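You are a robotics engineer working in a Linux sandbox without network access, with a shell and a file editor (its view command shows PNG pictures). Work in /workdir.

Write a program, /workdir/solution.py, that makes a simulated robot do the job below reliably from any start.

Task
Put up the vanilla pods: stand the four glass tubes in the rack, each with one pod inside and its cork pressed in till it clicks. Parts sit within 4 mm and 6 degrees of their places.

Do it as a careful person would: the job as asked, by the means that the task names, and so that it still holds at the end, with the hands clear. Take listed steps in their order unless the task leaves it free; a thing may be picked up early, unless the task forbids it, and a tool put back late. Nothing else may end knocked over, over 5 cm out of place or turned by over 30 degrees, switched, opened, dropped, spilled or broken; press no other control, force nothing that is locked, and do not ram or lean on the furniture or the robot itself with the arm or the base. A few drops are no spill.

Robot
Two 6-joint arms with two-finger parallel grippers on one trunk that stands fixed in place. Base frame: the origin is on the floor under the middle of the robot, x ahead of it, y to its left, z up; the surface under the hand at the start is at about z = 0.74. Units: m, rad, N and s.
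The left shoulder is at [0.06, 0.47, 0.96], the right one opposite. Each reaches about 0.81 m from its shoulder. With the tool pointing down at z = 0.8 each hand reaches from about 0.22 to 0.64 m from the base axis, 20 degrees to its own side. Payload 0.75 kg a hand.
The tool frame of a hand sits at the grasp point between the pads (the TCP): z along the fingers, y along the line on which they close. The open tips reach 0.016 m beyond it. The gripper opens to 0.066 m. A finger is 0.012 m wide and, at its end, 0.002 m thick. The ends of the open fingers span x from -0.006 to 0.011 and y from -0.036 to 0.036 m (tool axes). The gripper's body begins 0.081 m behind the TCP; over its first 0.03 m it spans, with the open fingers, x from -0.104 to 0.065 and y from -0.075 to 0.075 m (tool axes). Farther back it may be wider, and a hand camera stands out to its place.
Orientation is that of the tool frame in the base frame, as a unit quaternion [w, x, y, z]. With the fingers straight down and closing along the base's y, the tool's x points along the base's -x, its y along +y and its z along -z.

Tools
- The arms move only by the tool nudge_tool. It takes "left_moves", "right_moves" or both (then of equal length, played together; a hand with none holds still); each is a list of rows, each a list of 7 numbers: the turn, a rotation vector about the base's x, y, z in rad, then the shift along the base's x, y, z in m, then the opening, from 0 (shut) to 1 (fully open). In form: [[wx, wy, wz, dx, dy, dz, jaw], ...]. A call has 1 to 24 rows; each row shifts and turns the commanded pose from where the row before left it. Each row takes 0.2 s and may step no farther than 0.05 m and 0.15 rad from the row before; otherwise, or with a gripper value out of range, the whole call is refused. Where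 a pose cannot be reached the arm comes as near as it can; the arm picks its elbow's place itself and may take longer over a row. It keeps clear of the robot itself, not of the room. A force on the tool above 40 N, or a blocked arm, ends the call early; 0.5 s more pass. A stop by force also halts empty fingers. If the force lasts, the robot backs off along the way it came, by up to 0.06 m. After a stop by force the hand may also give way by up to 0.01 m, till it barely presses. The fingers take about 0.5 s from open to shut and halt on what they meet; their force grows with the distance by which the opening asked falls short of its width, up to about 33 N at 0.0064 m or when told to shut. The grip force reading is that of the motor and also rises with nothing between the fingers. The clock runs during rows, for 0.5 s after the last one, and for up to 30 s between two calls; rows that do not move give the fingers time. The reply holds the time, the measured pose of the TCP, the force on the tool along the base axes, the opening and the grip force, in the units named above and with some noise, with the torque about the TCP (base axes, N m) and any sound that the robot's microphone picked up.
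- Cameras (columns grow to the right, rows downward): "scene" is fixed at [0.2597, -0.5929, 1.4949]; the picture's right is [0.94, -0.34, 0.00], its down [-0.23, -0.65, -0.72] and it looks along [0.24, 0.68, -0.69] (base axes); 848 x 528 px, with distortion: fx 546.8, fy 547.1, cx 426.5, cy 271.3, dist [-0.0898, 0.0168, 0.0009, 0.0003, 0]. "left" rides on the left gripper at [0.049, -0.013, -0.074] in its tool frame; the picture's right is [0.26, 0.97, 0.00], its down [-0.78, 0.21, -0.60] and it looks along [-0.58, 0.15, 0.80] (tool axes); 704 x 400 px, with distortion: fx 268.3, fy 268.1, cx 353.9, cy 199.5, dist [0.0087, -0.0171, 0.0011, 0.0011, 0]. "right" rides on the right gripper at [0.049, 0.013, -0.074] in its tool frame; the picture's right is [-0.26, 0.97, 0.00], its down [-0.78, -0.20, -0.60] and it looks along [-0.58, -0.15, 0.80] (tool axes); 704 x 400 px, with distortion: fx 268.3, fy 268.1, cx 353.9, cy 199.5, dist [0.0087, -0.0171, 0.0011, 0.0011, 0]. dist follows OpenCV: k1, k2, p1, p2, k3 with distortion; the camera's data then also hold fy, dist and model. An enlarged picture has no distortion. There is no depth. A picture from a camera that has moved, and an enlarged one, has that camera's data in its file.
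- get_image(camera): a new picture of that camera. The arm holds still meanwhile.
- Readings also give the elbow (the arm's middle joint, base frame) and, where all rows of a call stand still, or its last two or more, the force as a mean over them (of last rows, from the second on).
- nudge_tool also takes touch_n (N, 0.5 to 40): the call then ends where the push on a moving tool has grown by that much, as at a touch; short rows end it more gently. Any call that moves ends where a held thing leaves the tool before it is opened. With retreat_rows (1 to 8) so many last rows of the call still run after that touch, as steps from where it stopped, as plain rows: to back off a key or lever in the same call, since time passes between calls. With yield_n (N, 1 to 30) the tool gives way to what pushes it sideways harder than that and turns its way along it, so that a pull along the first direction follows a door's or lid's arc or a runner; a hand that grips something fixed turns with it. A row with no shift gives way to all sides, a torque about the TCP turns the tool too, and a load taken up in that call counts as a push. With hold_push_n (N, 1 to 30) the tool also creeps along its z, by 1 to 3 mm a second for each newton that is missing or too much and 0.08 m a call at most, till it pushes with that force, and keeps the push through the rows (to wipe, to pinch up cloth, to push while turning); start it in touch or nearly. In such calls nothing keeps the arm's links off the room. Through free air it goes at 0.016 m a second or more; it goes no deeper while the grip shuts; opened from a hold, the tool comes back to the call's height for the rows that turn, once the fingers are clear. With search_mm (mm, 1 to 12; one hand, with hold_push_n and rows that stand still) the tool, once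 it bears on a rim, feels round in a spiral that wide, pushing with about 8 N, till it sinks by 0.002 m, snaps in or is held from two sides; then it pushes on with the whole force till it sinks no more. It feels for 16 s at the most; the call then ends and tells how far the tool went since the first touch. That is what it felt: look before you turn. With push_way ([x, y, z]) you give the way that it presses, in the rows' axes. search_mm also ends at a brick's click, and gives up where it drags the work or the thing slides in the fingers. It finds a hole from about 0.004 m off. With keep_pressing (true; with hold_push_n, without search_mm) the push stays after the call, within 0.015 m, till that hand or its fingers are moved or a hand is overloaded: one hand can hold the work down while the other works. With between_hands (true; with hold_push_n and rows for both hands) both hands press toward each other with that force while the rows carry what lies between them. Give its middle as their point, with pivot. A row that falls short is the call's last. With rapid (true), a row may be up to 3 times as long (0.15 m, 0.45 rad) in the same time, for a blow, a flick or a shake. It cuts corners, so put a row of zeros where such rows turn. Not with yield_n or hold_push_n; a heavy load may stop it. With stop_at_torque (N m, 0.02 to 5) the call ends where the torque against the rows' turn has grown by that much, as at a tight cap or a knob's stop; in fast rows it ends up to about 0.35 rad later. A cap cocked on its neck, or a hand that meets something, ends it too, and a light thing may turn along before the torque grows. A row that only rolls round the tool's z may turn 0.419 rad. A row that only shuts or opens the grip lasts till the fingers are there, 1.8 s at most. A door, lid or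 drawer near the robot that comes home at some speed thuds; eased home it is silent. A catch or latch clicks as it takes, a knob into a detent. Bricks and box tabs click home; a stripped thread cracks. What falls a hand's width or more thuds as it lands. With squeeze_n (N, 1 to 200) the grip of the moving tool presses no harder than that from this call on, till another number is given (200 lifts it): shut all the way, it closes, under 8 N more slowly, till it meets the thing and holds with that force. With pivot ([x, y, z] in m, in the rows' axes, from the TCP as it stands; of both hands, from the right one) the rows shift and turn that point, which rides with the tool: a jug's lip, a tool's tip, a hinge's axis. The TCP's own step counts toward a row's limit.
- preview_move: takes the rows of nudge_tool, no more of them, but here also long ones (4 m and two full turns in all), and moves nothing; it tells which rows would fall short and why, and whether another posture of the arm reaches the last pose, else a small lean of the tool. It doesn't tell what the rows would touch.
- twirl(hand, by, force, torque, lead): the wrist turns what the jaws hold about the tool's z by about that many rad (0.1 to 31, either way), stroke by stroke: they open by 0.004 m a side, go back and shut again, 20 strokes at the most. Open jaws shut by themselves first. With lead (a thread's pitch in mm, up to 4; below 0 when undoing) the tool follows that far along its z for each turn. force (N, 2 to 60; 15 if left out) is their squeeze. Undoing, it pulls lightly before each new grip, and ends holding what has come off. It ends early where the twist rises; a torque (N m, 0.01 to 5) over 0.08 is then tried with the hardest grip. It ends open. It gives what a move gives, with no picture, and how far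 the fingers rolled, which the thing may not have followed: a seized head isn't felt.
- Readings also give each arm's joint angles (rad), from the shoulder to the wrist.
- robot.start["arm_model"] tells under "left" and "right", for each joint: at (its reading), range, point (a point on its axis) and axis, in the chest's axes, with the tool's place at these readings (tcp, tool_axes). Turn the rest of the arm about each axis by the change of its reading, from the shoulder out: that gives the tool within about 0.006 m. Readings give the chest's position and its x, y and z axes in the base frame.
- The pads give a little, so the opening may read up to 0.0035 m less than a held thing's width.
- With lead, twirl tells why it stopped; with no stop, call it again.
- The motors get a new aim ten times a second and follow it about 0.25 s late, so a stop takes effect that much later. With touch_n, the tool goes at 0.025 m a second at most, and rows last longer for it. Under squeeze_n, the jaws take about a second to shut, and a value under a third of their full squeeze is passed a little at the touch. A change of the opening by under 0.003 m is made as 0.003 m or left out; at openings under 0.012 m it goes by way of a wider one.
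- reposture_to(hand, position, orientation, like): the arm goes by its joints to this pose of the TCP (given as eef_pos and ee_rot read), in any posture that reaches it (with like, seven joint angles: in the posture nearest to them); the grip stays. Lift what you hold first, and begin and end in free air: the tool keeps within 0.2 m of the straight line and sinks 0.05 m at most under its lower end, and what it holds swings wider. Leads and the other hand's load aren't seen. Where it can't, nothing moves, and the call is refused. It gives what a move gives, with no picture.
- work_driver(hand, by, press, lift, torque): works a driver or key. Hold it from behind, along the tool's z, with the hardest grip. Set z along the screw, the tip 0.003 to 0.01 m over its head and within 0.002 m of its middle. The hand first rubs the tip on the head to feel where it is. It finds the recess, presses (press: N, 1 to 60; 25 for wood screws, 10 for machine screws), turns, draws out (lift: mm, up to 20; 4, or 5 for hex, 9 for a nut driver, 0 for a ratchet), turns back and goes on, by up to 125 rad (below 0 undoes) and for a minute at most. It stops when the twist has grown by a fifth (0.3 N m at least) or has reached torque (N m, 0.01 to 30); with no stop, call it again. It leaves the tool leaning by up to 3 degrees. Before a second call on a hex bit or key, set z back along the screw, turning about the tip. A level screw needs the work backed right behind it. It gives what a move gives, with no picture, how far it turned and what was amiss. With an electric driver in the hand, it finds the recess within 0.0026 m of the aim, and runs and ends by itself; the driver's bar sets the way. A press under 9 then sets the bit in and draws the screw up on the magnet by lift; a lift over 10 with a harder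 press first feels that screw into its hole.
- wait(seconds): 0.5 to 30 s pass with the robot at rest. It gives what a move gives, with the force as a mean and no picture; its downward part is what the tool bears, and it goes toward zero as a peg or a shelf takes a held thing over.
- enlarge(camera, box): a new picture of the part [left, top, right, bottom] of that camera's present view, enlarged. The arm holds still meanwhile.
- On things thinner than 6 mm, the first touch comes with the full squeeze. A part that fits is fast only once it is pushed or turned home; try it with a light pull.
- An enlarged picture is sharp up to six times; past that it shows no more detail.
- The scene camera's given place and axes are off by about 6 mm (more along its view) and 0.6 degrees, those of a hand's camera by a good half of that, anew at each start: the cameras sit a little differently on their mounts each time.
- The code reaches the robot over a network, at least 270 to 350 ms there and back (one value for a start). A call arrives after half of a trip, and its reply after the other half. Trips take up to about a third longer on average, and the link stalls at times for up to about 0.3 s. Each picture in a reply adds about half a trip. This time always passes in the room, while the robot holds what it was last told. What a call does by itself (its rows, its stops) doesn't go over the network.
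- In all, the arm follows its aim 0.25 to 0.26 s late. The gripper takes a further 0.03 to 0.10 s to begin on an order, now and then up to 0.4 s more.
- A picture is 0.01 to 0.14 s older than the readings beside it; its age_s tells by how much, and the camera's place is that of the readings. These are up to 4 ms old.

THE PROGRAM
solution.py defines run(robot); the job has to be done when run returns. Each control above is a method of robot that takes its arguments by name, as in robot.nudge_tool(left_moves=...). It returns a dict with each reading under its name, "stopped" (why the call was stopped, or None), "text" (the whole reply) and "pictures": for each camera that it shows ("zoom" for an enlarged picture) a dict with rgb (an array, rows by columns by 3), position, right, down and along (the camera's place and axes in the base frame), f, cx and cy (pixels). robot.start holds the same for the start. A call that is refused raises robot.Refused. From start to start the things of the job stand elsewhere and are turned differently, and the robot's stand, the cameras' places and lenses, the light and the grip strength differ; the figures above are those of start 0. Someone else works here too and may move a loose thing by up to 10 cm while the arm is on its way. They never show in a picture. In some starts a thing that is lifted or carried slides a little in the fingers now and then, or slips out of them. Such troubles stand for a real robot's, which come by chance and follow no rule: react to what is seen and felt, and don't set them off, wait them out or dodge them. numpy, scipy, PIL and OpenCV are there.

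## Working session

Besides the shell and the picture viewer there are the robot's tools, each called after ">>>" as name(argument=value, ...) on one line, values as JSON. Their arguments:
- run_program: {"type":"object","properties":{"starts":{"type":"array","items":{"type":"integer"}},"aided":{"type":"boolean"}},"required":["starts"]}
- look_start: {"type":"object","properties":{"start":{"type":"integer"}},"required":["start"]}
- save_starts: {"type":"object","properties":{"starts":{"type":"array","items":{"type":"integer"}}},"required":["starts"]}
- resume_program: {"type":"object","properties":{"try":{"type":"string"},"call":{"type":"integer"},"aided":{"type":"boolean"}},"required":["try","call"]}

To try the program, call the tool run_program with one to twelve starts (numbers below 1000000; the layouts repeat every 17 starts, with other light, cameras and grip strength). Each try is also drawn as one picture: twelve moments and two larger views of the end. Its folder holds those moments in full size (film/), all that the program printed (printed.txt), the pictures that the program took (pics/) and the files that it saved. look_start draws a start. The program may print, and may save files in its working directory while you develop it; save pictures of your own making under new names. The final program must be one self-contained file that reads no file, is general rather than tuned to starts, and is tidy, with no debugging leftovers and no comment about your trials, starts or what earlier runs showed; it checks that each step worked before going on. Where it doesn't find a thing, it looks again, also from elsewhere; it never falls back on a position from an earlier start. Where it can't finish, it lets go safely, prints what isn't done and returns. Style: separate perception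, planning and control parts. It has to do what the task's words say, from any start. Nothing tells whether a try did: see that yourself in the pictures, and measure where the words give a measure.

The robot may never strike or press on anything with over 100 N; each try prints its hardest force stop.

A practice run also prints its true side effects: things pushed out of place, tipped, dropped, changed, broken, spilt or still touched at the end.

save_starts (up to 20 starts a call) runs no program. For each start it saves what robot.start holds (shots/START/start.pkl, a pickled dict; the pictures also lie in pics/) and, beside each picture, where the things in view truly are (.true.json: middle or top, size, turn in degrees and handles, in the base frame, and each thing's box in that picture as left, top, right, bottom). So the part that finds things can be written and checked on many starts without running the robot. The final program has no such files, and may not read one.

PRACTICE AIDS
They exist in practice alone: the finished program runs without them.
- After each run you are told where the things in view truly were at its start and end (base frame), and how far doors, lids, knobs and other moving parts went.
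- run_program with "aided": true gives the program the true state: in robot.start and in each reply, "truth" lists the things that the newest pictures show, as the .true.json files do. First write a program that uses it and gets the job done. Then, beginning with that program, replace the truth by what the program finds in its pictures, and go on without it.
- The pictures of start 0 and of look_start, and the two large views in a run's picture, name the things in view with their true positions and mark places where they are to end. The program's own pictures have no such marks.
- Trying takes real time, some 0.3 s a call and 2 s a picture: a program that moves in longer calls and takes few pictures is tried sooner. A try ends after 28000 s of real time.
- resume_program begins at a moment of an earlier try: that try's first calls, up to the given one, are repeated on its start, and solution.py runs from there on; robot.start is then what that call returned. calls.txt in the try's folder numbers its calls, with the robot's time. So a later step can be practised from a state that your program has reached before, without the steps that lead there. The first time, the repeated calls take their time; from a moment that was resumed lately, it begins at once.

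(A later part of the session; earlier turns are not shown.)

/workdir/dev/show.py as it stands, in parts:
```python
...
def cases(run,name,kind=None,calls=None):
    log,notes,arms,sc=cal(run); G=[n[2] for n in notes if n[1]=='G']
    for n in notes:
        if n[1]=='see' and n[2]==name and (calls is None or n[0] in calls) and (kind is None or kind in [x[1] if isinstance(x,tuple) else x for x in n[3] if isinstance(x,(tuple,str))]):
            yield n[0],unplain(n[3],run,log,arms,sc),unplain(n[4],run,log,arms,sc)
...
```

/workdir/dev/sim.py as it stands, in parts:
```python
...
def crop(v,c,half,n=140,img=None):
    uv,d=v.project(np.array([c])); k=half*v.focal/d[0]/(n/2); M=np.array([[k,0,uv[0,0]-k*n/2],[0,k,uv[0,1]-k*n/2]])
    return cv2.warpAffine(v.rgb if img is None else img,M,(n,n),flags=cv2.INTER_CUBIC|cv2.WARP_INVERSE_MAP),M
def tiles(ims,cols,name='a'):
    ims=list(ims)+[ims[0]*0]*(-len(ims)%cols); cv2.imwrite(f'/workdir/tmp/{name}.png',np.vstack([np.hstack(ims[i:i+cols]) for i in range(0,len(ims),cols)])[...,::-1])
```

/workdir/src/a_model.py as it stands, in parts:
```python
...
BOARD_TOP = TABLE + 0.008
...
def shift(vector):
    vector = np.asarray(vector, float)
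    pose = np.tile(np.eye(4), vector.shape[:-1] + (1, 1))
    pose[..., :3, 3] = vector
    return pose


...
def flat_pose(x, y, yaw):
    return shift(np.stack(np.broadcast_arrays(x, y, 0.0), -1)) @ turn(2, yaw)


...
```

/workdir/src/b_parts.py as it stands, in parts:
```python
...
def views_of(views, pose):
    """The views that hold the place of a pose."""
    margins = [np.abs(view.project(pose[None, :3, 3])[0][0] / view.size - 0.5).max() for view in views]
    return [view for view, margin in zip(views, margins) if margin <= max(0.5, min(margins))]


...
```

```bash
cd /workdir; cat src/c_plan.py
```

```text
# =============================================================================
# Planning: clearance, paths, grasps, viewpoints, the way of the rack
# =============================================================================

def block(pose, low, high):
    """A solid: inverse pose of its middle, half sizes, and whether it is round."""
    low, high = np.array(low, float), np.array(high, float)
    return inverse(pose @ shift((low + high) / 2)), (high - low) / 2, False


def cylinder(pose, radius, low, high):
    return inverse(pose @ shift((low + high) / 2 * UP)), np.array([radius, (high - low) / 2]), True


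def part_solids(kind, pose):
    half = LENGTH[kind] / 2
    if kind == "cork":
        return [cylinder(pose, RADIUS[kind], 0, half), cylinder(pose, PLUG_RADIUS, -half, 0)]
    return [cylinder(pose, RADIUS[kind], -half, half)]


def fixture_solids(name, place, bare=False):
    """The solids of a fixture; `bare` leaves out the lips of its rests and its rings."""
    pose = flat_pose(*place)
    if name == "rack":
        return [block(pose, (-a, -b, 0), (a, b, top))
                for (a, b), top in ((RACK_FOOT_HALF, BOARD_TOP), (RACK_BLOCK_HALF, RACK_TOP))]
    a, b = BOARD_HALF[name]
    solids = [block(pose, (-a, -b, 0), (a, b, BOARD_TOP))]
    if name == "tube board":
        return solids + [block(pose, (x - 0.005, -0.11, TABLE), (x + 0.005, 0.11, TABLE + (0.015 if bare else 0.024)))
                         for x in (-0.054, 0.054)]
    solids += [block(pose, (x - 0.004, -0.09, TABLE), (x + 0.004, 0.09, TABLE + (0.021 if bare else 0.027)))
               for x in (0.0, 0.07)]
    return solids + [cylinder(pose @ shift(ring), 0.0135, TABLE, TABLE + 0.022) for ring in RINGS if not bare]


def rack_block(world):
    a, b = RACK_BLOCK_HALF
    return block(flat_pose(*world.fixtures["rack"]), (-a, -b, TABLE), (a, b, RACK_TOP))


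def arm_solids(arm, q, opening):
    tool, bones = arm.tool(q), arm.bones(q)
    solids = [block(tool, piece.min(0), piece.max(0)) for piece in hand_pieces(opening)[2:]]
    for side, (near, far) in itertools.product((-1, 1), ((0.016, -0.005), (-0.005, -0.03), (-0.03, -0.078))):
        corners = np.vstack([finger_slice(side, opening, z) for z in (near, far)])
        solids.append(block(tool, corners.min(0), corners.max(0)))
    return solids + [cylinder(axis_pose(a, b - a), 0.045, -0.045, np.linalg.norm(b - a) + 0.035)
                     for a, b in zip(bones, bones[1:])]


TABLE_TOP = block(np.eye(4), (-2, -2, -1), (2, 2, TABLE))
LEAFLET = [block(np.eye(4), (0.73, -0.2, -1), (2, 0.32, 0.79)), block(np.eye(4), (0.765, -0.2, -1), (2, 0.4, 1.03))]
ROOM = [TABLE_TOP, *LEAFLET,
        block(np.eye(4), (-2, -2, -1), (0.20, 2, 0.835)),  # the robot's stand
        block(np.eye(4), (0.85, -2, -1), (2, 2, 3)),       # window
        block(np.eye(4), (-2, 0.66, -1), (2, 2, 3))]       # wall


def world_solids(world, without=()):
    """The room, the fixtures and the parts, but for the parts and fixture names left out."""
    solids = list(ROOM)
    for name, place in world.fixtures.items():
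        if name not in without:
            solids += fixture_solids(name, place)
    for part in world.loose:
        if part not in without:
            solids += part_solids(part.kind, part.pose)
    for hole, kinds in enumerate(world.filled):
        for kind in kinds & {"tube", "cork"}:
            solids += part_solids(kind, world.seat(kind, hole))
    return solids


def gap(points, solids):
    """Signed distance from each point to the nearest solid."""
    flat = points.reshape(-1, 3).astype(np.float32).T
    nearest = np.full(flat.shape[1], 1.0, np.float32)
    for pose, half, is_round in solids:
        local = np.abs(pose[:3, :3].astype(np.float32) @ flat + pose[:3, 3:].astype(np.float32))
        if is_round:
            local = np.stack([np.sqrt(local[0] ** 2 + local[1] ** 2), local[2]])
        local -= half[:, None].astype(np.float32)
        outside = np.sqrt((np.maximum(local, 0) ** 2).sum(0))
        np.minimum(nearest, outside + np.minimum(local.max(0), 0), out=nearest)
    return nearest.reshape(points.shape[:-1])


def clearance(arm, q, opening, solids, held=None):
    """Least room left round the arm in each posture; far from the fingertips more is asked for."""
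    points = np.vstack(hand_pieces(opening))
    padding = np.clip(-0.1 * points[:, 2], 0, 0.008)
    bulk = points[:, 2] < -0.07
    tool, bones = arm.tool(q), arm.bones(q)
    hand = carry(tool, points)
    room = (gap(hand, solids) - padding).min(-1)
    share = np.linspace(0, 1, 8)[:, None]
    forearm = bones[..., 1:2, :] * (1 - share) + bones[..., 2:, :] * share
    room = np.minimum(room, gap(forearm, solids).min(-1) - 0.045)
    own = np.linalg.norm(hand[..., bulk, None, :] - forearm[..., None, 2:6, :], axis=-1).min((-1, -2))
    room = np.where(own < 0.05, np.minimum(room, own - 0.05), room)
    if held is not None:
        half, radius = LENGTH[held.kind] / 2, RADIUS[held.kind]
        core = spine(held.kind, 12) * (1 - radius / half)
        room = np.minimum(room, gap(carry(tool @ held.pose, core), solids).min(-1) - radius)
    return room


def joint_line(a, b, step=0.05):
    return np.linspace(a, b, int(np.abs(b - a).max() / step) + 2)


def tool_line(arm, start, goal, step=0.005):
    """Postures that take the tool straight from one pose to another."""
    spin = turn_between(start, goal)
    count = int(max(distance(start, goal) / step, np.linalg.norm(spin) / 0.06)) + 2
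    share = np.linspace(0, 1, count)[:, None]
    poses = twist(share * np.r_[0, 0, 0, spin]) @ start
    poses[:, :3, 3] = start[:3, 3] + share * (goal[:3, 3] - start[:3, 3])
    return arm.solve(poses)


def plan_path(arm, start, goal, opening, solids, held=None):
    """Corner postures of a free path, or None. It keeps 3 cm off things except near its ends."""
    ends = np.array([start, goal])
    end_room = clearance(arm, ends, opening, solids, held)
    end_points = arm.tool(ends)[:, :3, 3]

    def is_free(a, b):
        line = joint_line(a, b)
        away = np.linalg.norm(arm.tool(line)[:, None, :3, 3] - end_points, axis=-1)
        needed = np.minimum(0.03, (end_room - 0.003 + 0.15 * away).min(-1))
        return all((clearance(arm, line[k::4], opening, solids, held) >= needed[k::4]).all()
                   for k in (2, 0, 1, 3) if k < len(line))

    if is_free(start, goal):
        return [goal]
    random = np.random.default_rng(0)
    between = start + random.choice([0, 0, 0.3, 0.5, 0.7, 1, 1], (400, 1)) * (goal - start)
    offsets = random.normal(0, 0.05, (400, 3)) + random.uniform(0.02, 0.2, (400, 1)) * UP
    vias = np.vstack([arm.solve(shift(offsets) @ arm.tool(between)),
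                      between + random.normal(0, 0.3, (400, 6))])
    vias = vias[joint_margin(vias) > 0]
    vias = vias[clearance(arm, vias, opening, solids, held) > 0.035]
    weights = np.array([3, 3, 2, 1, 1, 0.5])
    length = sum(np.linalg.norm((vias - end) * weights, axis=1) for end in ends)
    from_start, to_goal = [], []
    for via in vias[np.argsort(length)][:120]:
        first, second = is_free(start, via), is_free(via, goal)
        if first and second:
            return [via, goal]
        pairs = [(via, b) for b in to_goal[:3]] if first else [(a, via) for a in from_start[:3] if second]
        for a, b in pairs:
            if is_free(a, b):
                return [a, b, goal]
        from_start += [via] * first
        to_goal += [via] * second
    return None


@dataclass(frozen=True)
class Handling:
    """How a kind of part is taken and put in place."""
    heights: tuple     # places along its axis where it may be gripped, the best first
    angles: tuple      # degrees between the fingers and the part's downward direction
    best_angle: float
    depth: float       # how far beyond the TCP its axis is held
    leeway: float      # least gap between the fingertips and what it lies on
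    opening: float     # of the fingers, to take it
    squeeze: float
    release: float     # height of its middle when it is let go; None: with the fingers at the mouth
    entry: float       # height of its middle when it is about to enter


HANDLING = {
    "tube": Handling((0.02, 0.03, 0.005), tuple(range(65, 120, 5)), 90, 0.005, 0.003, 0.042, 20,
                     SEAT["tube"], RACK_TOP + LENGTH["tube"] / 2),
    "pod": Handling((0.05, 0.018, -0.005), tuple(range(50, 131, 5)), 80, 0.009, 0.0005, 0.024, 8,
                    None, MOUTH + LENGTH["pod"] / 2),
    "cork": Handling((0.0065,), tuple(range(0, 175, 6)), 20, 0.007, 0.003, 0.041, 30,
                     MOUTH, MOUTH + LENGTH["cork"] / 2)}
HOVER = 0.015    # gap under a part that waits above its place
STANDOFF = 0.06  # from where the open hand goes straight to a part


def lifted(tools, height):
    return shift(np.multiply.outer(height, UP)) @ tools


def withdrawn(tools, length=STANDOFF):
    """Tool poses drawn straight back along the fingers."""
    return tools @ shift(-length * UP)


def poised(tools, length=STANDOFF):
    """Tool poses on the way to picks, which leads down halfway between the fingers and the vertical."""
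    return tools @ shift(length * unit(tools[..., 2, :3] * [1, 0, 1] - UP))


def station_cost(arm, stages):
    """Cost of each of some ways to do a step; infinite where it cannot be done.

    A stage is (tool poses, opening, solids, held part, room wanted).
    """
    postures = [arm.solve(tools) for tools, *_ in stages]
    cost = np.zeros(postures[0].shape[:-1])
    for q in postures:
        margin = joint_margin(q)
        jump = np.abs(q - postures[0]).max(-1)
        cost = np.maximum(cost, np.where((margin > 0) & (jump < 1.2), np.exp(-np.abs(margin) / 0.15), np.inf))
    for q, (tools, opening, solids, held, wanted) in zip(postures, stages):
        live = np.isfinite(cost)
        if live.any():
            carried = held and Part(held.kind, np.broadcast_to(held.pose, tools.shape)[live])
            room = clearance(arm, q[live], opening, solids, carried)
            cost[live] += np.where(room > 0, 2 * np.maximum(0, 1 - room / wanted) ** 2, np.inf)
    return cost


def pick_cost(arm, tools, kind, solids):
    stages = ((tools, 0.006), (poised(tools, 0.02), 0.006), (poised(tools), 0.015), (lifted(tools, STANDOFF), 0.015))
    return station_cost(arm, [(poses, HANDLING[kind].opening, solids, None, room) for poses, room in stages])


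def raised(tools, kind, floor):
    """Picks that are raised off the floor under a part, as far as still gives a hold; and what that costs."""
    handling = HANDLING[kind]
    spread, shut = (carry(tools, FINGERTIP + box_points([-0.005, 0.005], [-half, half], [0]))[..., 2].min(-1)
                    for half in (handling.opening / 2 + 0.002, 0.0))
    bite = carry(tools, np.array([[PAD_X, 0, handling.depth]]))[..., 0, 2] - shut
    lift = np.maximum(np.minimum(floor + handling.leeway - spread, bite - 0.002), 0)
    return lifted(tools, lift), (lift / 0.008) ** 2


def floor_under(part, world):
    """Height of the board or the table under a part."""
    under = part.pose[None, :3, 3] * [1, 1, 0] + (TABLE + BOARD_TOP) / 2 * UP
    return BOARD_TOP if gap(under, world_solids(World(world.fixtures)))[0] < 0 else TABLE


def release_height(kind, in_hand):
    """Height of a part's middle when it is let go in its place."""
    if HANDLING[kind].release is not None:
        return np.full(in_hand.shape[:-2], HANDLING[kind].release)
    tips = carry(inverse(in_hand), finger_slice(1, 0, 0.016))
    roots = carry(inverse(in_hand), finger_slice(1, 0, -0.022))
    return MOUTH + 0.006 - np.minimum(tips[..., 2], roots[..., 2]).min(-1)


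def rise(held, gap):
    """How far a held part is above where it is let go, when there is a gap between it and its hole."""
    return HANDLING[held.kind].entry + gap - release_height(held.kind, held.pose)


def place_poses(world, kind, hole, in_hand, spin):
    """Tool poses that hold a part where it is let go, turned about the vertical by the spins."""
    x, y, _ = world.seat(kind, hole)[:3, 3]
    return lifted(flat_pose(x, y, spin), release_height(kind, in_hand)) @ inverse(in_hand)


def place_cost(arm, tools, held, solids):
    width = 2 * RADIUS[held.kind]
    leaving = [(withdrawn(tools, length), width + 0.012, solids, None, room)
               for length, room in ((0, 0.008), (0.025, 0.008), (STANDOFF, 0.015))]
    return station_cost(arm, leaving + [(lifted(tools, rise(held, HOVER)), width, solids, held, 0.012)])


def grips_for(kind):
    """Candidate grips across a part's axis, as tool poses in its frame, and what each one costs."""
    handling = HANDLING[kind]
    rank, angle, flip = grid(range(len(handling.heights)), handling.angles, (0, np.pi))
    grips = (shift(np.outer(handling.heights, UP)[rank]) @ turn(1, np.pi - np.radians(angle)) @ turn(2, flip)
             @ shift([-PAD_X, 0, -handling.depth]))
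    return grips, 0.5 * rank + ((angle - handling.best_angle) / (25 if kind == "tube" else 70)) ** 2


def best_picks(arm, world, part, grips):
    """For each grip, the best tool pose that takes the part with it, and its cost."""
    level = np.arctan2(part.pose[2, 1], part.pose[2, 0])
    tools = part.pose @ turn(2, level + SPINS) @ grips[:, None]
    tools, cost = raised(tools, part.kind, floor_under(part, world))
    cost += pick_cost(arm, tools, part.kind, world_solids(world, [part]))
    cost += 6 * tools[..., 2, 1] ** 2 + 5 * max(0.0, 0.45 - part.score)
    for miss in world.misses:
        cost += 2 / (1 + (((tools - miss) / [1, 1, 1, 0.03]) ** 2).sum((-1, -2)))
    return tools[np.arange(len(grips)), cost.argmin(1)], cost.min(1)


def best_places(arm, world, kind, hole, in_hand, solids):
    """For each pose in the hand, the best tool pose that puts the part in place, and its cost."""
    held = np.repeat(in_hand, len(SPINS), 0)
    tools = place_poses(world, kind, hole, held, np.tile(SPINS, len(in_hand)))
    cost = place_cost(arm, tools, Part(kind, held), solids).reshape(len(in_hand), -1)
    return tools.reshape(cost.shape + (4, 4))[np.arange(len(in_hand)), cost.argmin(1)], cost.min(1)


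def plan_transfer(arm, world, part, hole):
    """Cost and pick pose of the best way to bring a loose part straight to its place."""
    grips, cost = grips_for(part.kind)
    picks, picking = best_picks(arm, world, part, grips)
    cost = cost + picking
    live = np.isfinite(cost)
    if live.any():
        cost[live] += best_places(arm, world, part.kind, hole, inverse(grips[live]),
                                  world_solids(world, [part]))[1]
    return cost.min(), picks[cost.argmin()]


def lying_poses(kind):
    """Poses in which a part may be laid on the free table."""
    x, y, heading, tilt = grid((0.28, 0.34, 0.40), (-0.32, -0.24, -0.16, 0.22, 0.32, 0.42), SPINS[::4],
                               np.radians([90, 105, 180] if kind == "cork" else [90]))
    height = TABLE + 0.001 + RADIUS[kind] * np.sin(tilt) - LENGTH[kind] / 2 * np.cos(tilt)
    return shift(np.column_stack([x, y, height])) @ turn(2, heading) @ turn(1, tilt)


def level_grips(arm, poses, kind, grips, solids):
    """Tool poses [pose, grip] that hold parts on the table from above, and their costs."""
    level = np.arctan2(grips[:, 0, 1], grips[:, 1, 1])
    tools = poses[:, None] @ turn(2, np.array([level, level + np.pi]))[:, None] @ grips
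    tools = np.where((tools[0, ..., 2, 2] < tools[1, ..., 2, 2] + 0.01)[..., None, None], tools[0], tools[1])
    tools, cost = raised(tools, kind, TABLE)
    return tools, cost + pick_cost(arm, tools, kind, solids)


def plan_laying(arm, world, kind, grips, hole):
    """For each grip, the tool pose and cost of laying a part down where it is easy to bring to its hole."""
    solids = world_solids(world)
    poses = lying_poses(kind)
    poses = poses[gap(carry(poses, spine(kind, 5)), solids[1:]).min(-1) > RADIUS[kind] + 0.025]
    tools, cost = level_grips(arm, poses, kind, grips, solids)
    later, onward = grips_for(kind)
    onward = onward + best_places(arm, world, kind, hole, inverse(later), solids)[1]
    live = np.isfinite(onward)
    onward = (level_grips(arm, poses, kind, later[live], solids)[1] + onward[live]).min(1, initial=8.0)
    cost += (onward + 4 * np.abs(poses[:, 2, 2]))[:, None]
    return tools[cost.argmin(0), np.arange(len(grips))], cost.min(0)


def plan_relay(arm, world, part, hole):
    """Cost and pick pose of the best way to lay an awkward part down anew."""
    picks, cost = best_picks(arm, world, part, grips_for(part.kind)[0])
    live = np.isfinite(cost)
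    if live.any():
        cost[live] += plan_laying(arm, world, part.kind, inverse(part.pose) @ picks[live], hole)[1]
    return cost.min(), picks[cost.argmin()]


def plan_pick(arms, world, parts, hole):
    """The best arm, part and pick pose, or None; a part that can go straight to the hole comes first."""
    pairs = list(itertools.product(arms, parts))
    for planner in (plan_transfer, plan_relay):
        plans = [planner(arm, world, part, hole) for arm, part in pairs]
        if any(np.isfinite(cost) for cost, _ in plans):
            best = np.argmin([cost for cost, _ in plans])
            return *pairs[best], plans[best][1]
    return None


def plan_press(arm, world, hole):
    """Cost and tool pose of the best way to set the shut fingertips on top of a cork."""
    lean, heading, roll = grid(np.radians([0, 10, 20, 30, 40]), SPINS[::2], SPINS[::4])
    top = world.seat("cork", hole) @ shift(LENGTH["cork"] / 2 * UP)
    tools = top @ turn(2, heading) @ turn(1, np.pi - lean) @ turn(2, roll) @ shift(-FINGERTIP)
    solids = world_solids(world)
    cost = station_cost(arm, [(lifted(tools, height), 0.0, solids, None, room)
                              for height, room in ((0.008, 0.002), (STANDOFF, 0.02))])
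    cost += 4 * lean ** 2 + 3 * tools[:, 2, 0] ** 2
    return cost.min(), tools[cost.argmin()]


RACK_GOAL = np.array([0.385, 0.025, -0.22])  # where both hands reach over all holes
RACK_SLACK = np.array([0.03, 0.04, 0.28])
RACK_GYRATION = 0.059


def rack_offset(places):
    """How far the rack is from its goal; up to one is near enough."""
    offset = places - RACK_GOAL
    offset[..., 2] = (offset[..., 2] + np.pi / 2) % np.pi - np.pi / 2
    return np.linalg.norm(offset / RACK_SLACK, axis=-1)


def trail(place, handles, paths, steering):
    """Places of the rack as a point of its long axis is drawn along each path and steered by so many rad a metre."""
    yaws = [np.full(len(paths), place[2])]
    for step in np.diff(paths, axis=1).transpose(1, 2, 0):
        across = step[1] * np.cos(yaws[-1]) - step[0] * np.sin(yaws[-1])
        yaws.append(yaws[-1] + across * handles / (handles ** 2 + RACK_GYRATION ** 2) + steering * np.hypot(*step))
    yaws = np.array(yaws).T
    return np.dstack([paths - handles[:, None, None] * np.dstack([np.cos(yaws), np.sin(yaws)]), yaws])


def drag_routes(world, count=16000):
    """Handles, rack places and costs of ways to slide the rack toward its goal, the best first."""
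    random, place = np.random.default_rng(0), world.fixtures["rack"]
    kinds = np.column_stack(grid([-0.092, -0.06, -0.03, 0.0, 0.03, 0.06, 0.092], [0.5, 1.0]))
    group = random.integers(len(kinds), size=count)
    handles, extent = kinds[group].T
    start = place[:2] + np.outer(handles, [np.cos(place[2]), np.sin(place[2])])
    goal = RACK_GOAL[:2] + np.outer(handles * random.choice([-1, 1], count), [1, RACK_GOAL[2]])
    end = start + extent[:, None] * (goal - start) + random.normal(0, 0.025, (count, 2))
    bend = (start + end) / 2 + random.normal(0, 0.25, (count, 2)) * np.linalg.norm(end - start, axis=1)[:, None]
    share = np.linspace(0, 1, 13)[:, None]
    paths = (1 - share) ** 2 * start[:, None] + 2 * share * (1 - share) * bend[:, None] + share ** 2 * end[:, None]
    steering = random.uniform(-4, 4, count)
    places = trail(place, handles, paths, steering)
    length = np.linalg.norm(np.diff(paths, axis=1), axis=2).sum(1)
    cost = (rack_offset(places[:, -1]) ** 2 + 2 * length + 0.3 * np.abs(np.diff(places[..., 2])).sum(1)
            + 0.03 * steering ** 2)

    def leading(number):
        return np.concatenate([np.argsort(np.where(group == k, cost, np.inf))[:number] for k in range(len(kinds))])

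    live = leading(200)
    cost[np.setdiff1d(np.arange(count), live)] = np.inf
    outline = carry(flat_pose(*places[live].transpose(2, 0, 1)), rectangle_edges(RACK_FOOT_HALF, TABLE + 0.006, 7)[0])
    fixed = world_solids(World(world.fixtures), ["rack"])[1:]
    parts = [solid for part in world.loose for solid in part_solids(part.kind, part.pose)]
    for solids, weight in ((fixed, 10.0), (parts, 0.5)):
        room = gap(outline, solids).min(-1)
        cost[live] += weight * np.clip((np.minimum(room[:, :1], 0.015) - room) / 0.015, 0, 2).max(1) ** 2
    return [(handles[k], places[k], cost[k]) for k in sorted(leading(6), key=cost.__getitem__)]


def plan_drag(arms, world):
    """Arm, rack places and tool poses that slide the rack nearer, gripped across its block; or None."""
    lean, flip = grid(np.radians(np.arange(-70, 71, 10)), (0, np.pi))
    best, lowest = None, rack_offset(world.fixtures["rack"]) ** 2 + 0.5
    around = world_solids(World(world.fixtures, world.loose), ["rack"])
    own = world_solids(World({"rack": world.fixtures["rack"]}, [], world.filled))
    for (handle, places, cost), arm in itertools.product(drag_routes(world), arms):
        if cost > lowest or rack_offset(places[-1]) > rack_offset(places[0]) - 0.5:
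            continue
        grips = (shift([handle, 0, RACK_TOP - 0.014]) @ turn(1, np.pi - lean) @ turn(2, flip)
                 @ shift([-PAD_X, 0, -0.008]))
        tools = flat_pose(*places.T) @ grips[:, None]
        q = arm.solve(np.concatenate([tools, poised(tools[:, [0, -1]])], 1))
        margin = joint_margin(q).min(1)
        total = cost + 0.3 * lean ** 2 + np.exp(-np.abs(margin) / 0.1)
        total[(margin < 0.04) | (np.abs(np.diff(q[:, :-2], axis=1)).max((1, 2)) > 0.5)] = np.inf
        for k in np.argsort(total)[:4]:
            if (total[k] < lowest and clearance(arm, q[k], FULL_OPENING, around).min() > 0.008
                    and clearance(arm, q[k, [0, -2]], FULL_OPENING, own).min() > -0.003):
                best, lowest = (arm, places, tools[k]), total[k]
    return best


def sight(eye, points, solids):
    """Whether each of the points is in plain sight of each eye [..., 3]."""
    way = eye[..., None, :] - points
    steps = np.minimum(0.022 + 0.012 * np.arange(24) * (1 + np.arange(24) / 16),
                       np.linalg.norm(way, axis=-1, keepdims=True))
    rays = points[:, None] + unit(way)[..., None, :] * steps[..., None]
    return gap(rays, solids).min(-1) > 0.002


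def framed(arm, q, points):
    """Whether each of the points is in the picture of the hand's camera, and not behind its fingers."""
    in_tool = carry(inverse(arm.tool(q)), points)
    in_camera, way = carry(inverse(arm.mount), in_tool), in_tool - arm.mount[:3, 3]
    return (np.abs(in_camera[..., :2]) < [1.2, 0.68] * in_camera[..., 2:]).all(-1) & (way[..., 0] > -0.48 * way[..., 2])


def plan_views(arm, q, points, solids, steepness, random):
    """Postures from which a hand's camera sees the points; each two in a row look from different sides."""
    middle = points.mean(0)
    reach, heading, slope, roll = grid((0.16, 0.21, 0.26, 0.32), SPINS[::2], np.radians([12, 25, 38, 52, 66]), SPINS[::4])
    gaze = shift(middle) @ turn(2, heading) @ turn(1, np.pi / 2 + slope) @ turn(2, roll) @ shift(-np.outer(reach, UP))
    postures = arm.solve(gaze @ turn(1, 0.22) @ shift(-arm.mount[:3, 3]))
    live = np.flatnonzero(joint_margin(postures) > 0.05)
    live = live[clearance(arm, postures[live], 0.0, solids) > 0.035]
    postures, heading = postures[live], heading[live]
    seen = framed(arm, postures, points) & sight(gaze[live, :3, 3], points, solids)
    cost = (4 * reach[live] + 2 * (slope[live] - steepness) ** 2 + 6 * (1 - seen.mean(1))
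            + random.uniform(0, 0.3, len(live)))
    travel = np.abs(postures[:, None] - postures).max(-1)
    pairs = ((cost + 0.15 * np.abs(postures - q).max(1))[:, None] + cost + 0.15 * travel
             + 3 * np.cos(heading[:, None] - heading) ** 2 + 9 * (travel == 0))
    chosen = []
    for _ in range(min(3, len(live) // 2)):
        pair = list(np.unravel_index(pairs.argmin(), pairs.shape))
        pairs[pair], pairs[:, pair] = np.inf, np.inf
        chosen += pair
    return postures[chosen]


WORK_AREA = box_points(np.linspace(0.2, 0.73, 8), np.linspace(-0.52, 0.65, 14), [TABLE])
SURVEY_AREAS = [box_points(np.linspace(x - 0.14, x + 0.14, 3), np.linspace(y - 0.2, y + 0.2, 4), [TABLE + 0.02])
                for x in (0.57, 0.34) for y in (0.43, 0.07, -0.29)]


def plan_rest(arm, eye):
    """A folded posture that hides little of the table from the eye."""
    postures = np.radians([[yaw, -45, 132, 0, 72, 0] for yaw in (0, 25, -20, 50, -45, -75)])
    postures = postures[clearance(arm, postures, FULL_OPENING, world_solids(World())) > 0.02]
    seen = [sight(eye, WORK_AREA, arm_solids(arm, q, FULL_OPENING)).mean() for q in postures]
    return postures[np.argmax(np.array(seen) - 0.01 * np.abs(postures[:, 0]))]


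# Postures, in degrees, from which each hand's camera sees the boards and the rack in varied ways.
CALIBRATION_POSTURES = {
    "left": [[-19, -14, 146, 90, 33, 60], [3, 53, 40, 38, 86, 156], [7, 32, 79, 49, 66, 141],
             [47, 33, 81, -37, 56, 69], [44, 4, 128, -63, 29, 86], [22, 46, 48, -14, 101, -17],
             [15, 44, 67, 54, 77, -53], [37, 43, 48, -13, 84, -158], [65, 36, 80, -57, 76, -115],
             [63, 20, 95, -63, 48, -112]],
    "right": [[-10, -11, 140, 60, 47, -74], [27, 49, 51, 33, 70, -160], [43, 1, 105, -21, 38, -141],
              [60, 51, 33, -36, 80, -146], [50, 37, 49, -35, 86, -163], [72, 43, 58, -59, 76, -100],
              [28, 55, 46, 59, 63, 48], [12, 48, 57, 64, 77, 99], [76, 48, 55, -46, 68, 87],
              [60, 17, 112, -64, 39, 93]]}
```

```bash
cd /workdir; cat src/d_control.py; cat dev/sim.py; cat dev/brief.sh
```

```text
# =============================================================================
# Control: moving the arms, gripping, taking pictures
# =============================================================================

class Setback(Exception):
    """A step could not be done or did not work; the job looks again and tries anew."""


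class NoPath(Setback):
    """No free way was found; nothing has moved."""


class Hand:
    """Drives one arm, whose soft joints sag and stick within a band of friction round their command."""

    SAG = np.array([0, -21, -7, 2, 0, 0]) * 1e-3
    FRICTION = np.array([2.5, 10.5, 4.5, 2.5, 2.5, 2]) * 1e-3
    SCATTER = np.array([1, 2, 1.5, 1.5, 1.5, 1.5]) * 1e-3
    STIFFNESS = np.array([64, 200, 235, 75, 80, 60])

    def __init__(self, rig, name):
        self.rig, self.name, self.arm = rig, name, Arm(name)
        self.arm.mount = inverse(self.arm.nominal(self.q)) @ reported_pose(rig.readings["pictures"][name])
        self.sag = self.SAG.copy()
        self.command = None  # joint command; None while it is not known
        self.jaw = 1.0
        self.held = None

    @property
    def q(self):
        return np.delete(np.array(self.rig.readings[self.name + "_joint angles"], float), 2)

    @property
    def pose(self):
        return self.arm.tool(self.q)

    @property
    def opening(self):
        return self.rig.readings[self.name + "_gripper_width"]

    def anchor(self):
        """Command the present posture absolutely, so that the command is known."""
        command = np.clip(self.q, JOINT_LOW - 0.05, JOINT_HIGH + 0.05) + self.sag
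        pose = self.arm.nominal(command)
        self.rig.call("reposture_to", hand=self.name, position=pose[:3, 3].tolist(),
                      orientation=np.roll(Rotation.from_matrix(pose[:3, :3]).as_quat(), 1).tolist(),
                      like=np.insert(command, 2, 0.0).tolist())
        self.command = command

    def send(self, commands, **options):
        """Play joint commands as rows of the tool."""
        if self.command is None:
            self.anchor()
        commands = np.vstack([joint_line(self.command, commands[0], 0.05), commands[1:]])
        poses = self.arm.nominal(commands)
        rows = np.column_stack([turn_between(poses[:-1], poses[1:]), np.diff(poses[:, :3, 3], axis=0),
                                np.full(len(commands) - 1, self.jaw)])
        self.command = None
        for chunk in np.array_split(rows, (len(rows) + 23) // 24):
            reply = self.rig.call("nudge_tool", **{self.name + "_moves": chunk.tolist()}, **options)
            if reply["stopped"] or "out of reach" in reply["text"]:
                raise Setback(f"the {self.name} arm stopped: {reply['stopped'] or 'out of reach'}")
        self.command = commands[-1]

    def follow(self, postures, step=0.028, strain=None):
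        """Go through the postures by about `step` metres a row.

        `strain` is added to the commands to bear a load. Without it the way is free and the sag is learned.
        """
        corners = np.vstack([self.q, postures])
        line = np.vstack([corners[:1]] + [joint_line(a, b, 0.005)[1:] for a, b in zip(corners, corners[1:])])
        poses = self.arm.nominal(line)
        effort = np.maximum(np.linalg.norm(np.diff(poses[:, :3, 3], axis=0), axis=1) / step,
                            np.linalg.norm(turn_between(poses[:-1], poses[1:]), axis=1) / min(0.095, 6 * step))
        effort = np.r_[0, np.cumsum(effort + 1e-9)]
        marks = np.linspace(0, effort[-1], int(effort[-1]) + 2)[1:]
        offset = self.sag if strain is None else self.sag + strain
        commands, reached, way = [], self.q, np.zeros(6)
        for target in np.column_stack([np.interp(marks, effort, joint) for joint in line.T]):
            moving = np.abs(target - reached) > 0.0005
            way = np.where(moving, np.sign(target - reached), way)
            reached = np.where(moving, target, reached)
            commands.append(reached + offset + way * self.FRICTION)
        self.send(np.array(commands + commands[-1:] * 2 + [reached + offset]))
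        if strain is None:
            self.sag = np.clip(self.sag + 0.5 * (reached - self.q), self.SAG - 0.02, self.SAG + 0.02)

    def slide(self, pose, step=0.012, strain=None):
        """Take the tool straight to a pose."""
        line = tool_line(self.arm, self.pose, pose)
        if joint_margin(line[1:]).min() < -0.04 or np.abs(np.diff(line, axis=0)).max() > 0.3:
            raise Setback(f"the {self.name} arm has no straight way")
        self.follow(line[1:], step, strain)

    def settle(self, pose, point=np.zeros(3), tolerance=0.001):
        """Trim the tool's pose, above all at a point of the tool frame, by as few joints as will do."""
        for _ in range(8):
            slopes = self.arm.slopes(self.q, point) * [[1], [1], [0.6], [0.04], [0.04], [0.04]]
            error = np.r_[(carry(pose, point[None]) - carry(self.pose, point[None]))[0] * [1, 1, 0.6],
                          0.04 * turn_between(self.pose, pose)]
            if np.linalg.norm(error) < tolerance:
                return
            trims = []
            for used in itertools.product((0, 1), repeat=6):
                moved = slopes * used
                trim = np.linalg.solve(moved.T @ moved + 1e-4 * np.eye(6), moved.T @ error)
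                trims.append((((error - moved @ trim) ** 2).sum() + ((moved * self.SCATTER) ** 2).sum(), trim))
            trim = min(trims, key=lambda entry: entry[0])[1]
            if not trim.any():
                return
            self.follow([self.q + trim])

    def haul(self, poses):
        """Take the tool through poses against a level drag that is learned on the way."""
        pull = np.zeros(3)
        for pose in poses:
            behind = (pose - self.pose)[:3, 3] * [1, 1, 0]
            strain = self.strain_for(np.linalg.norm(pull) * unit(behind), np.zeros(3))
            self.follow([self.arm.solve(pose)], 0.008, strain)
            pull = min(8.0, max(0.0, np.linalg.norm(pull) + 150 * (pose - self.pose)[:3, 3] @ unit(behind))) * unit(behind)

    def strain_for(self, force, point):
        """Joint deflections with which a point of the tool frame pushes with the force."""
        return force @ self.arm.slopes(self.q, point)[:3] / self.STIFFNESS

    def relax(self):
        """Stop pushing on anything."""
        self.send((self.q + self.sag)[None])

    def grip(self, opening, squeeze=None):
        """Set the opening in metres, and wait for the fingers."""
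        self.jaw = float(np.clip(opening / FULL_OPENING, 0, 1))
        if self.command is None:
            self.anchor()
        self.send(np.tile(self.command, (4 if squeeze else 2, 1)), **({"squeeze_n": squeeze} if squeeze else {}))

    @contextlib.contextmanager
    def way_back(self, pose, opening=None):
        """After a setback in a tight place, stop pushing, open if told, and go straight back to the pose."""
        try:
            yield
        except Setback:
            self.relax()
            if opening is not None:
                self.grip(opening)
            self.slide(pose, strain=0)
            raise


class Rig:
    """The robot with its two hands and three cameras."""

    def __init__(self, robot):
        self.robot, self.readings = robot, dict(robot.start)
        self.lenses = dict(robot.start["pictures"])
        self.scene = Camera()
        self.snaps = 0  # how many the microphone has heard
        self.hands = {name: Hand(self, name) for name in SIDES}

    def call(self, tool, **arguments):
        try:
            reply = getattr(self.robot, tool)(**arguments)
        except self.robot.Refused as refusal:
            raise Setback(f"{tool} was refused: {refusal}") from refusal
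        self.readings.update(reply)
        self.snaps += any(line.startswith("heard") and ("snap" in line or "click" in line)
                          for line in reply["text"].splitlines())
        return reply

    def other(self, hand):
        return next(each for each in self.hands.values() if each is not hand)

    def solids_of(self, hand):
        return arm_solids(hand.arm, hand.q, hand.opening)

    def travel(self, hand, goal, solids):
        """Move a hand through free air to a posture."""
        if np.abs(goal - hand.q).max() < 0.02:
            return
        opening = hand.opening if hand.held else max(hand.opening, hand.jaw * FULL_OPENING)
        path = plan_path(hand.arm, hand.q, goal, opening, solids + self.solids_of(self.other(hand)), hand.held)
        if path is None:
            raise NoPath(f"the {hand.name} arm has no free path")
        hand.follow(path)

    def camera_pose(self, name):
        if name == "scene":
            return self.scene.corrected(reported_pose(self.lenses[name]), None)
        return self.hands[name].pose @ self.hands[name].arm.camera_in_tool()

    def look(self, name, points=None):
        """A view from a camera, enlarged so that it just holds the points; None if they are out of sight."""
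        lens = self.lenses[name]
        size = np.array(lens["rgb"].shape[1::-1])
        low, high = np.zeros(2), size
        if points is not None:
            local = carry(inverse(self.camera_pose(name)), points)
            flat = np.clip(local[:, :2] / np.maximum(local[:, 2:], 0.02), -1.4, 1.4)
            flat *= 1 + lens["dist"][0] * (flat ** 2).sum(1, keepdims=True)
            pixels = np.clip(flat * lens["f"] + [lens["cx"], lens["cy"]], 0, size)
            if np.ptp(pixels, axis=0).min() < 3:
                return None
            span = size * np.clip((np.ptp(pixels, axis=0) / size).max(), 1 / 6, 1)
            low = np.clip((pixels.min(0) + pixels.max(0) - span) / 2, 0, size - span)
            high = low + span
        reply = self.call("enlarge", camera=name, box=np.r_[low, high].round().astype(int).tolist())
        blockers = [(hand.arm, hand.q, hand.opening) for hand in self.hands.values()]
        if name == "scene":
            return View(reply["pictures"]["zoom"], self.scene, None, blockers)
        return View(reply["pictures"]["zoom"], self.hands[name].arm, self.hands[name].q, blockers)

    def look_with(self, names, points):
        return [view for view in (self.look(name, points) for name in names) if view is not None]
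import sys,time,os
sys.path.insert(0,'/workdir/dev')
import truth as TR, pickle
for f in ('a_model','b_see','b_parts','c_plan','d_control','e_job'):
    if os.path.exists(f'/workdir/src/{f}.py'): exec(compile(open(f'/workdir/src/{f}.py').read(),f,'exec'))
np.set_printoptions(precision=4,suppress=True,linewidth=170)
KN={'glass tube':'tube','whole vanilla pod':'pod','cork':'cork'}
def tparts(T):
    out=[]
    for t in T:
        if t['name'] in KN and not any(np.linalg.norm(p.pose[:3,3]-t['centre'])<.003 and p.kind==KN[t['name']] for p in out): out.append(Part(KN[t['name']],axis_pose(t['centre'],TR.axis(t))))
    return out
def tworld(st):
    B=TR.boards(st); w=World({'tube board':B['tube'],'pod board':B['pod'],'rack':B['rack']}); w.loose=tparts(TR.things(st)); return w
def desc(T): 
    z=T[:3,2]; return 'lean %3.0f head %4.0f xup %4.1f ytilt %3.0f'%(np.degrees(np.arccos(-z[2])),np.degrees(np.arctan2(z[1],z[0])),T[2,0],np.degrees(np.arcsin(T[2,1])))
def mkarm(n):
    a=Arm(n); a.mount=twist(np.array({'left':[48.5,-12.9,-74.1,-544,-419,1264],'right':[48.7,13,-74,-448,-583,1759.5]}[n])/1e3); return a
def load(run):
    d=f'/workdir/runs/{run}'; log,notes=pickle.load(open(d+'/log.pkl','rb')); return log,notes
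def picture(run,log,i,name='zoom'):
    import glob
    fs=sorted(glob.glob(f'/workdir/runs/{run}/pics/*_zoom.png'),key=lambda f:int(os.path.basename(f).split('_')[0])); k=sum(1 for l in log[:i] if l[0]=='enlarge' and not isinstance(l[2],str))
    p=dict(log[i][2]['pictures'][name]); p['rgb']=cv2.imread(fs[k] if name=='zoom' else f'/workdir/runs/{run}/pics/000_{name}.png')[...,::-1]; return p
def j6(r,h): return np.delete(np.array(r[h+'_joint angles']),2)
def getview(run,log,i,arms,scene):
    r=reading(log,i); c=log[i][1]['camera']; bl=[(arms[h],j6(r,h),r[h+'_gripper_width']) for h in SIDES]
    v=View(picture(run,log,i),scene if c=='scene' else arms[c],None if c=='scene' else j6(r,c),bl); v.name=c; v.call=i; v.truth=log[i][2].get('truth'); return v
def sheet(ims,cols,w,name='a'):
    h=int(w*.6); ims=[cv2.resize(np.ascontiguousarray(i[...,::-1]),(w,h),interpolation=cv2.INTER_AREA) for i in ims]; ims+=[ims[0]*0]*(-len(ims)%cols)
    cv2.imwrite(f'/workdir/tmp/{name}.png',np.vstack([np.hstack(ims[i:i+cols]) for i in range(0,len(ims),cols)]))

def reading(log,i):
    while isinstance(log[i][2],str) or 'left_joint angles' not in log[i][2]: i-=1
    return log[i][2]
def commands(log):
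    C={}; out=[]
    for name,kw,r in log:
        if name=='reposture_to' and not isinstance(r,str):
            T=shift(kw['position']); T[:3,:3]=TR.quatR(np.array(kw['orientation'])); C[kw['hand']]=T
        if name=='nudge_tool' and not isinstance(r,str):
            for h in SIDES:
                for row in kw.get(h+'_moves',[]):
                    T=C[h].copy(); T[:3,:3]=Rotation.from_rotvec(row[:3]).as_matrix()@T[:3,:3]; T[:3,3]+=row[3:6]; C[h]=T
        out.append({h:Arm(h).solve(T) for h,T in C.items()})
    return out
def calibrated(run,cal=None):
    log,notes=load(run); arms={n:mkarm(n) for n in SIDES}; sc=Camera()
    ae,sc.errors,F=pickle.load(open(f'/workdir/tmp/cal_{cal or run}.pkl','rb'))
    for n in arms: arms[n].errors=ae[n]
    st=int(run.split('start')[1]); w=tworld(st)
    A=np.array([w.fixtures[n][:2] for n in F]); B=np.array([F[n][:2] for n in F]); a=A-A.mean(0); b=B-B.mean(0)
    yaw=np.arctan2((a[:,0]*b[:,1]-a[:,1]*b[:,0]).sum(),(a*b).sum()); G=flat_pose(*B.mean(0),yaw)@flat_pose(*-A.mean(0),0)
    for p in w.loose: p.pose=G@p.pose
    w.fixtures=F; w.G=G
    return log,arms,sc,w
def crop(v,c,half,n=140,img=None):
    uv,d=v.project(np.array([c])); k=half*v.focal/d[0]/(n/2); M=np.array([[k,0,uv[0,0]-k*n/2],[0,k,uv[0,1]-k*n/2]])
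    return cv2.warpAffine(v.rgb if img is None else img,M,(n,n),flags=cv2.INTER_CUBIC|cv2.WARP_INVERSE_MAP),M
def tiles(ims,cols,name='a'):
    ims=list(ims)+[ims[0]*0]*(-len(ims)%cols); cv2.imwrite(f'/workdir/tmp/{name}.png',np.vstack([np.hstack(ims[i:i+cols]) for i in range(0,len(ims),cols)])[...,::-1])
#!/bin/bash
# brief.sh RUN [from] [to]
awk -v a=${2:-0} -v b=${3:-99999} '$1>=a && $1<=b' /workdir/runs/$1/spy.txt | grep -v -E '^[0-9]+ +(hole|tube 0|pod 0|rack|heard: thud|width)' | sed -e 's/ cpu=[0-9]*//' -e 's/  */ /g' | cut -c1-170
```

```bash
cd /workdir/dev; cat > t51.py <<'EOF'
from show import *
ims=[]
for run,c in (('018_start14',70),('018_start11',675),('018_start5',531),('017_start0',69)):
    for c,a,r in cases(run,'update_world',calls=[c]):
        w,vs,h=a
        P=flat_pose(*w.fixtures['pod board'])@shift([-.07,0,BOARD_TOP])
        v=views_of(vs[:7],P)[-1]
        ims.append(crop(v,P[:3,3],.14,600)[0])
tiles(ims,2)
EOF
python t51.py
```

```text
(no output)
```

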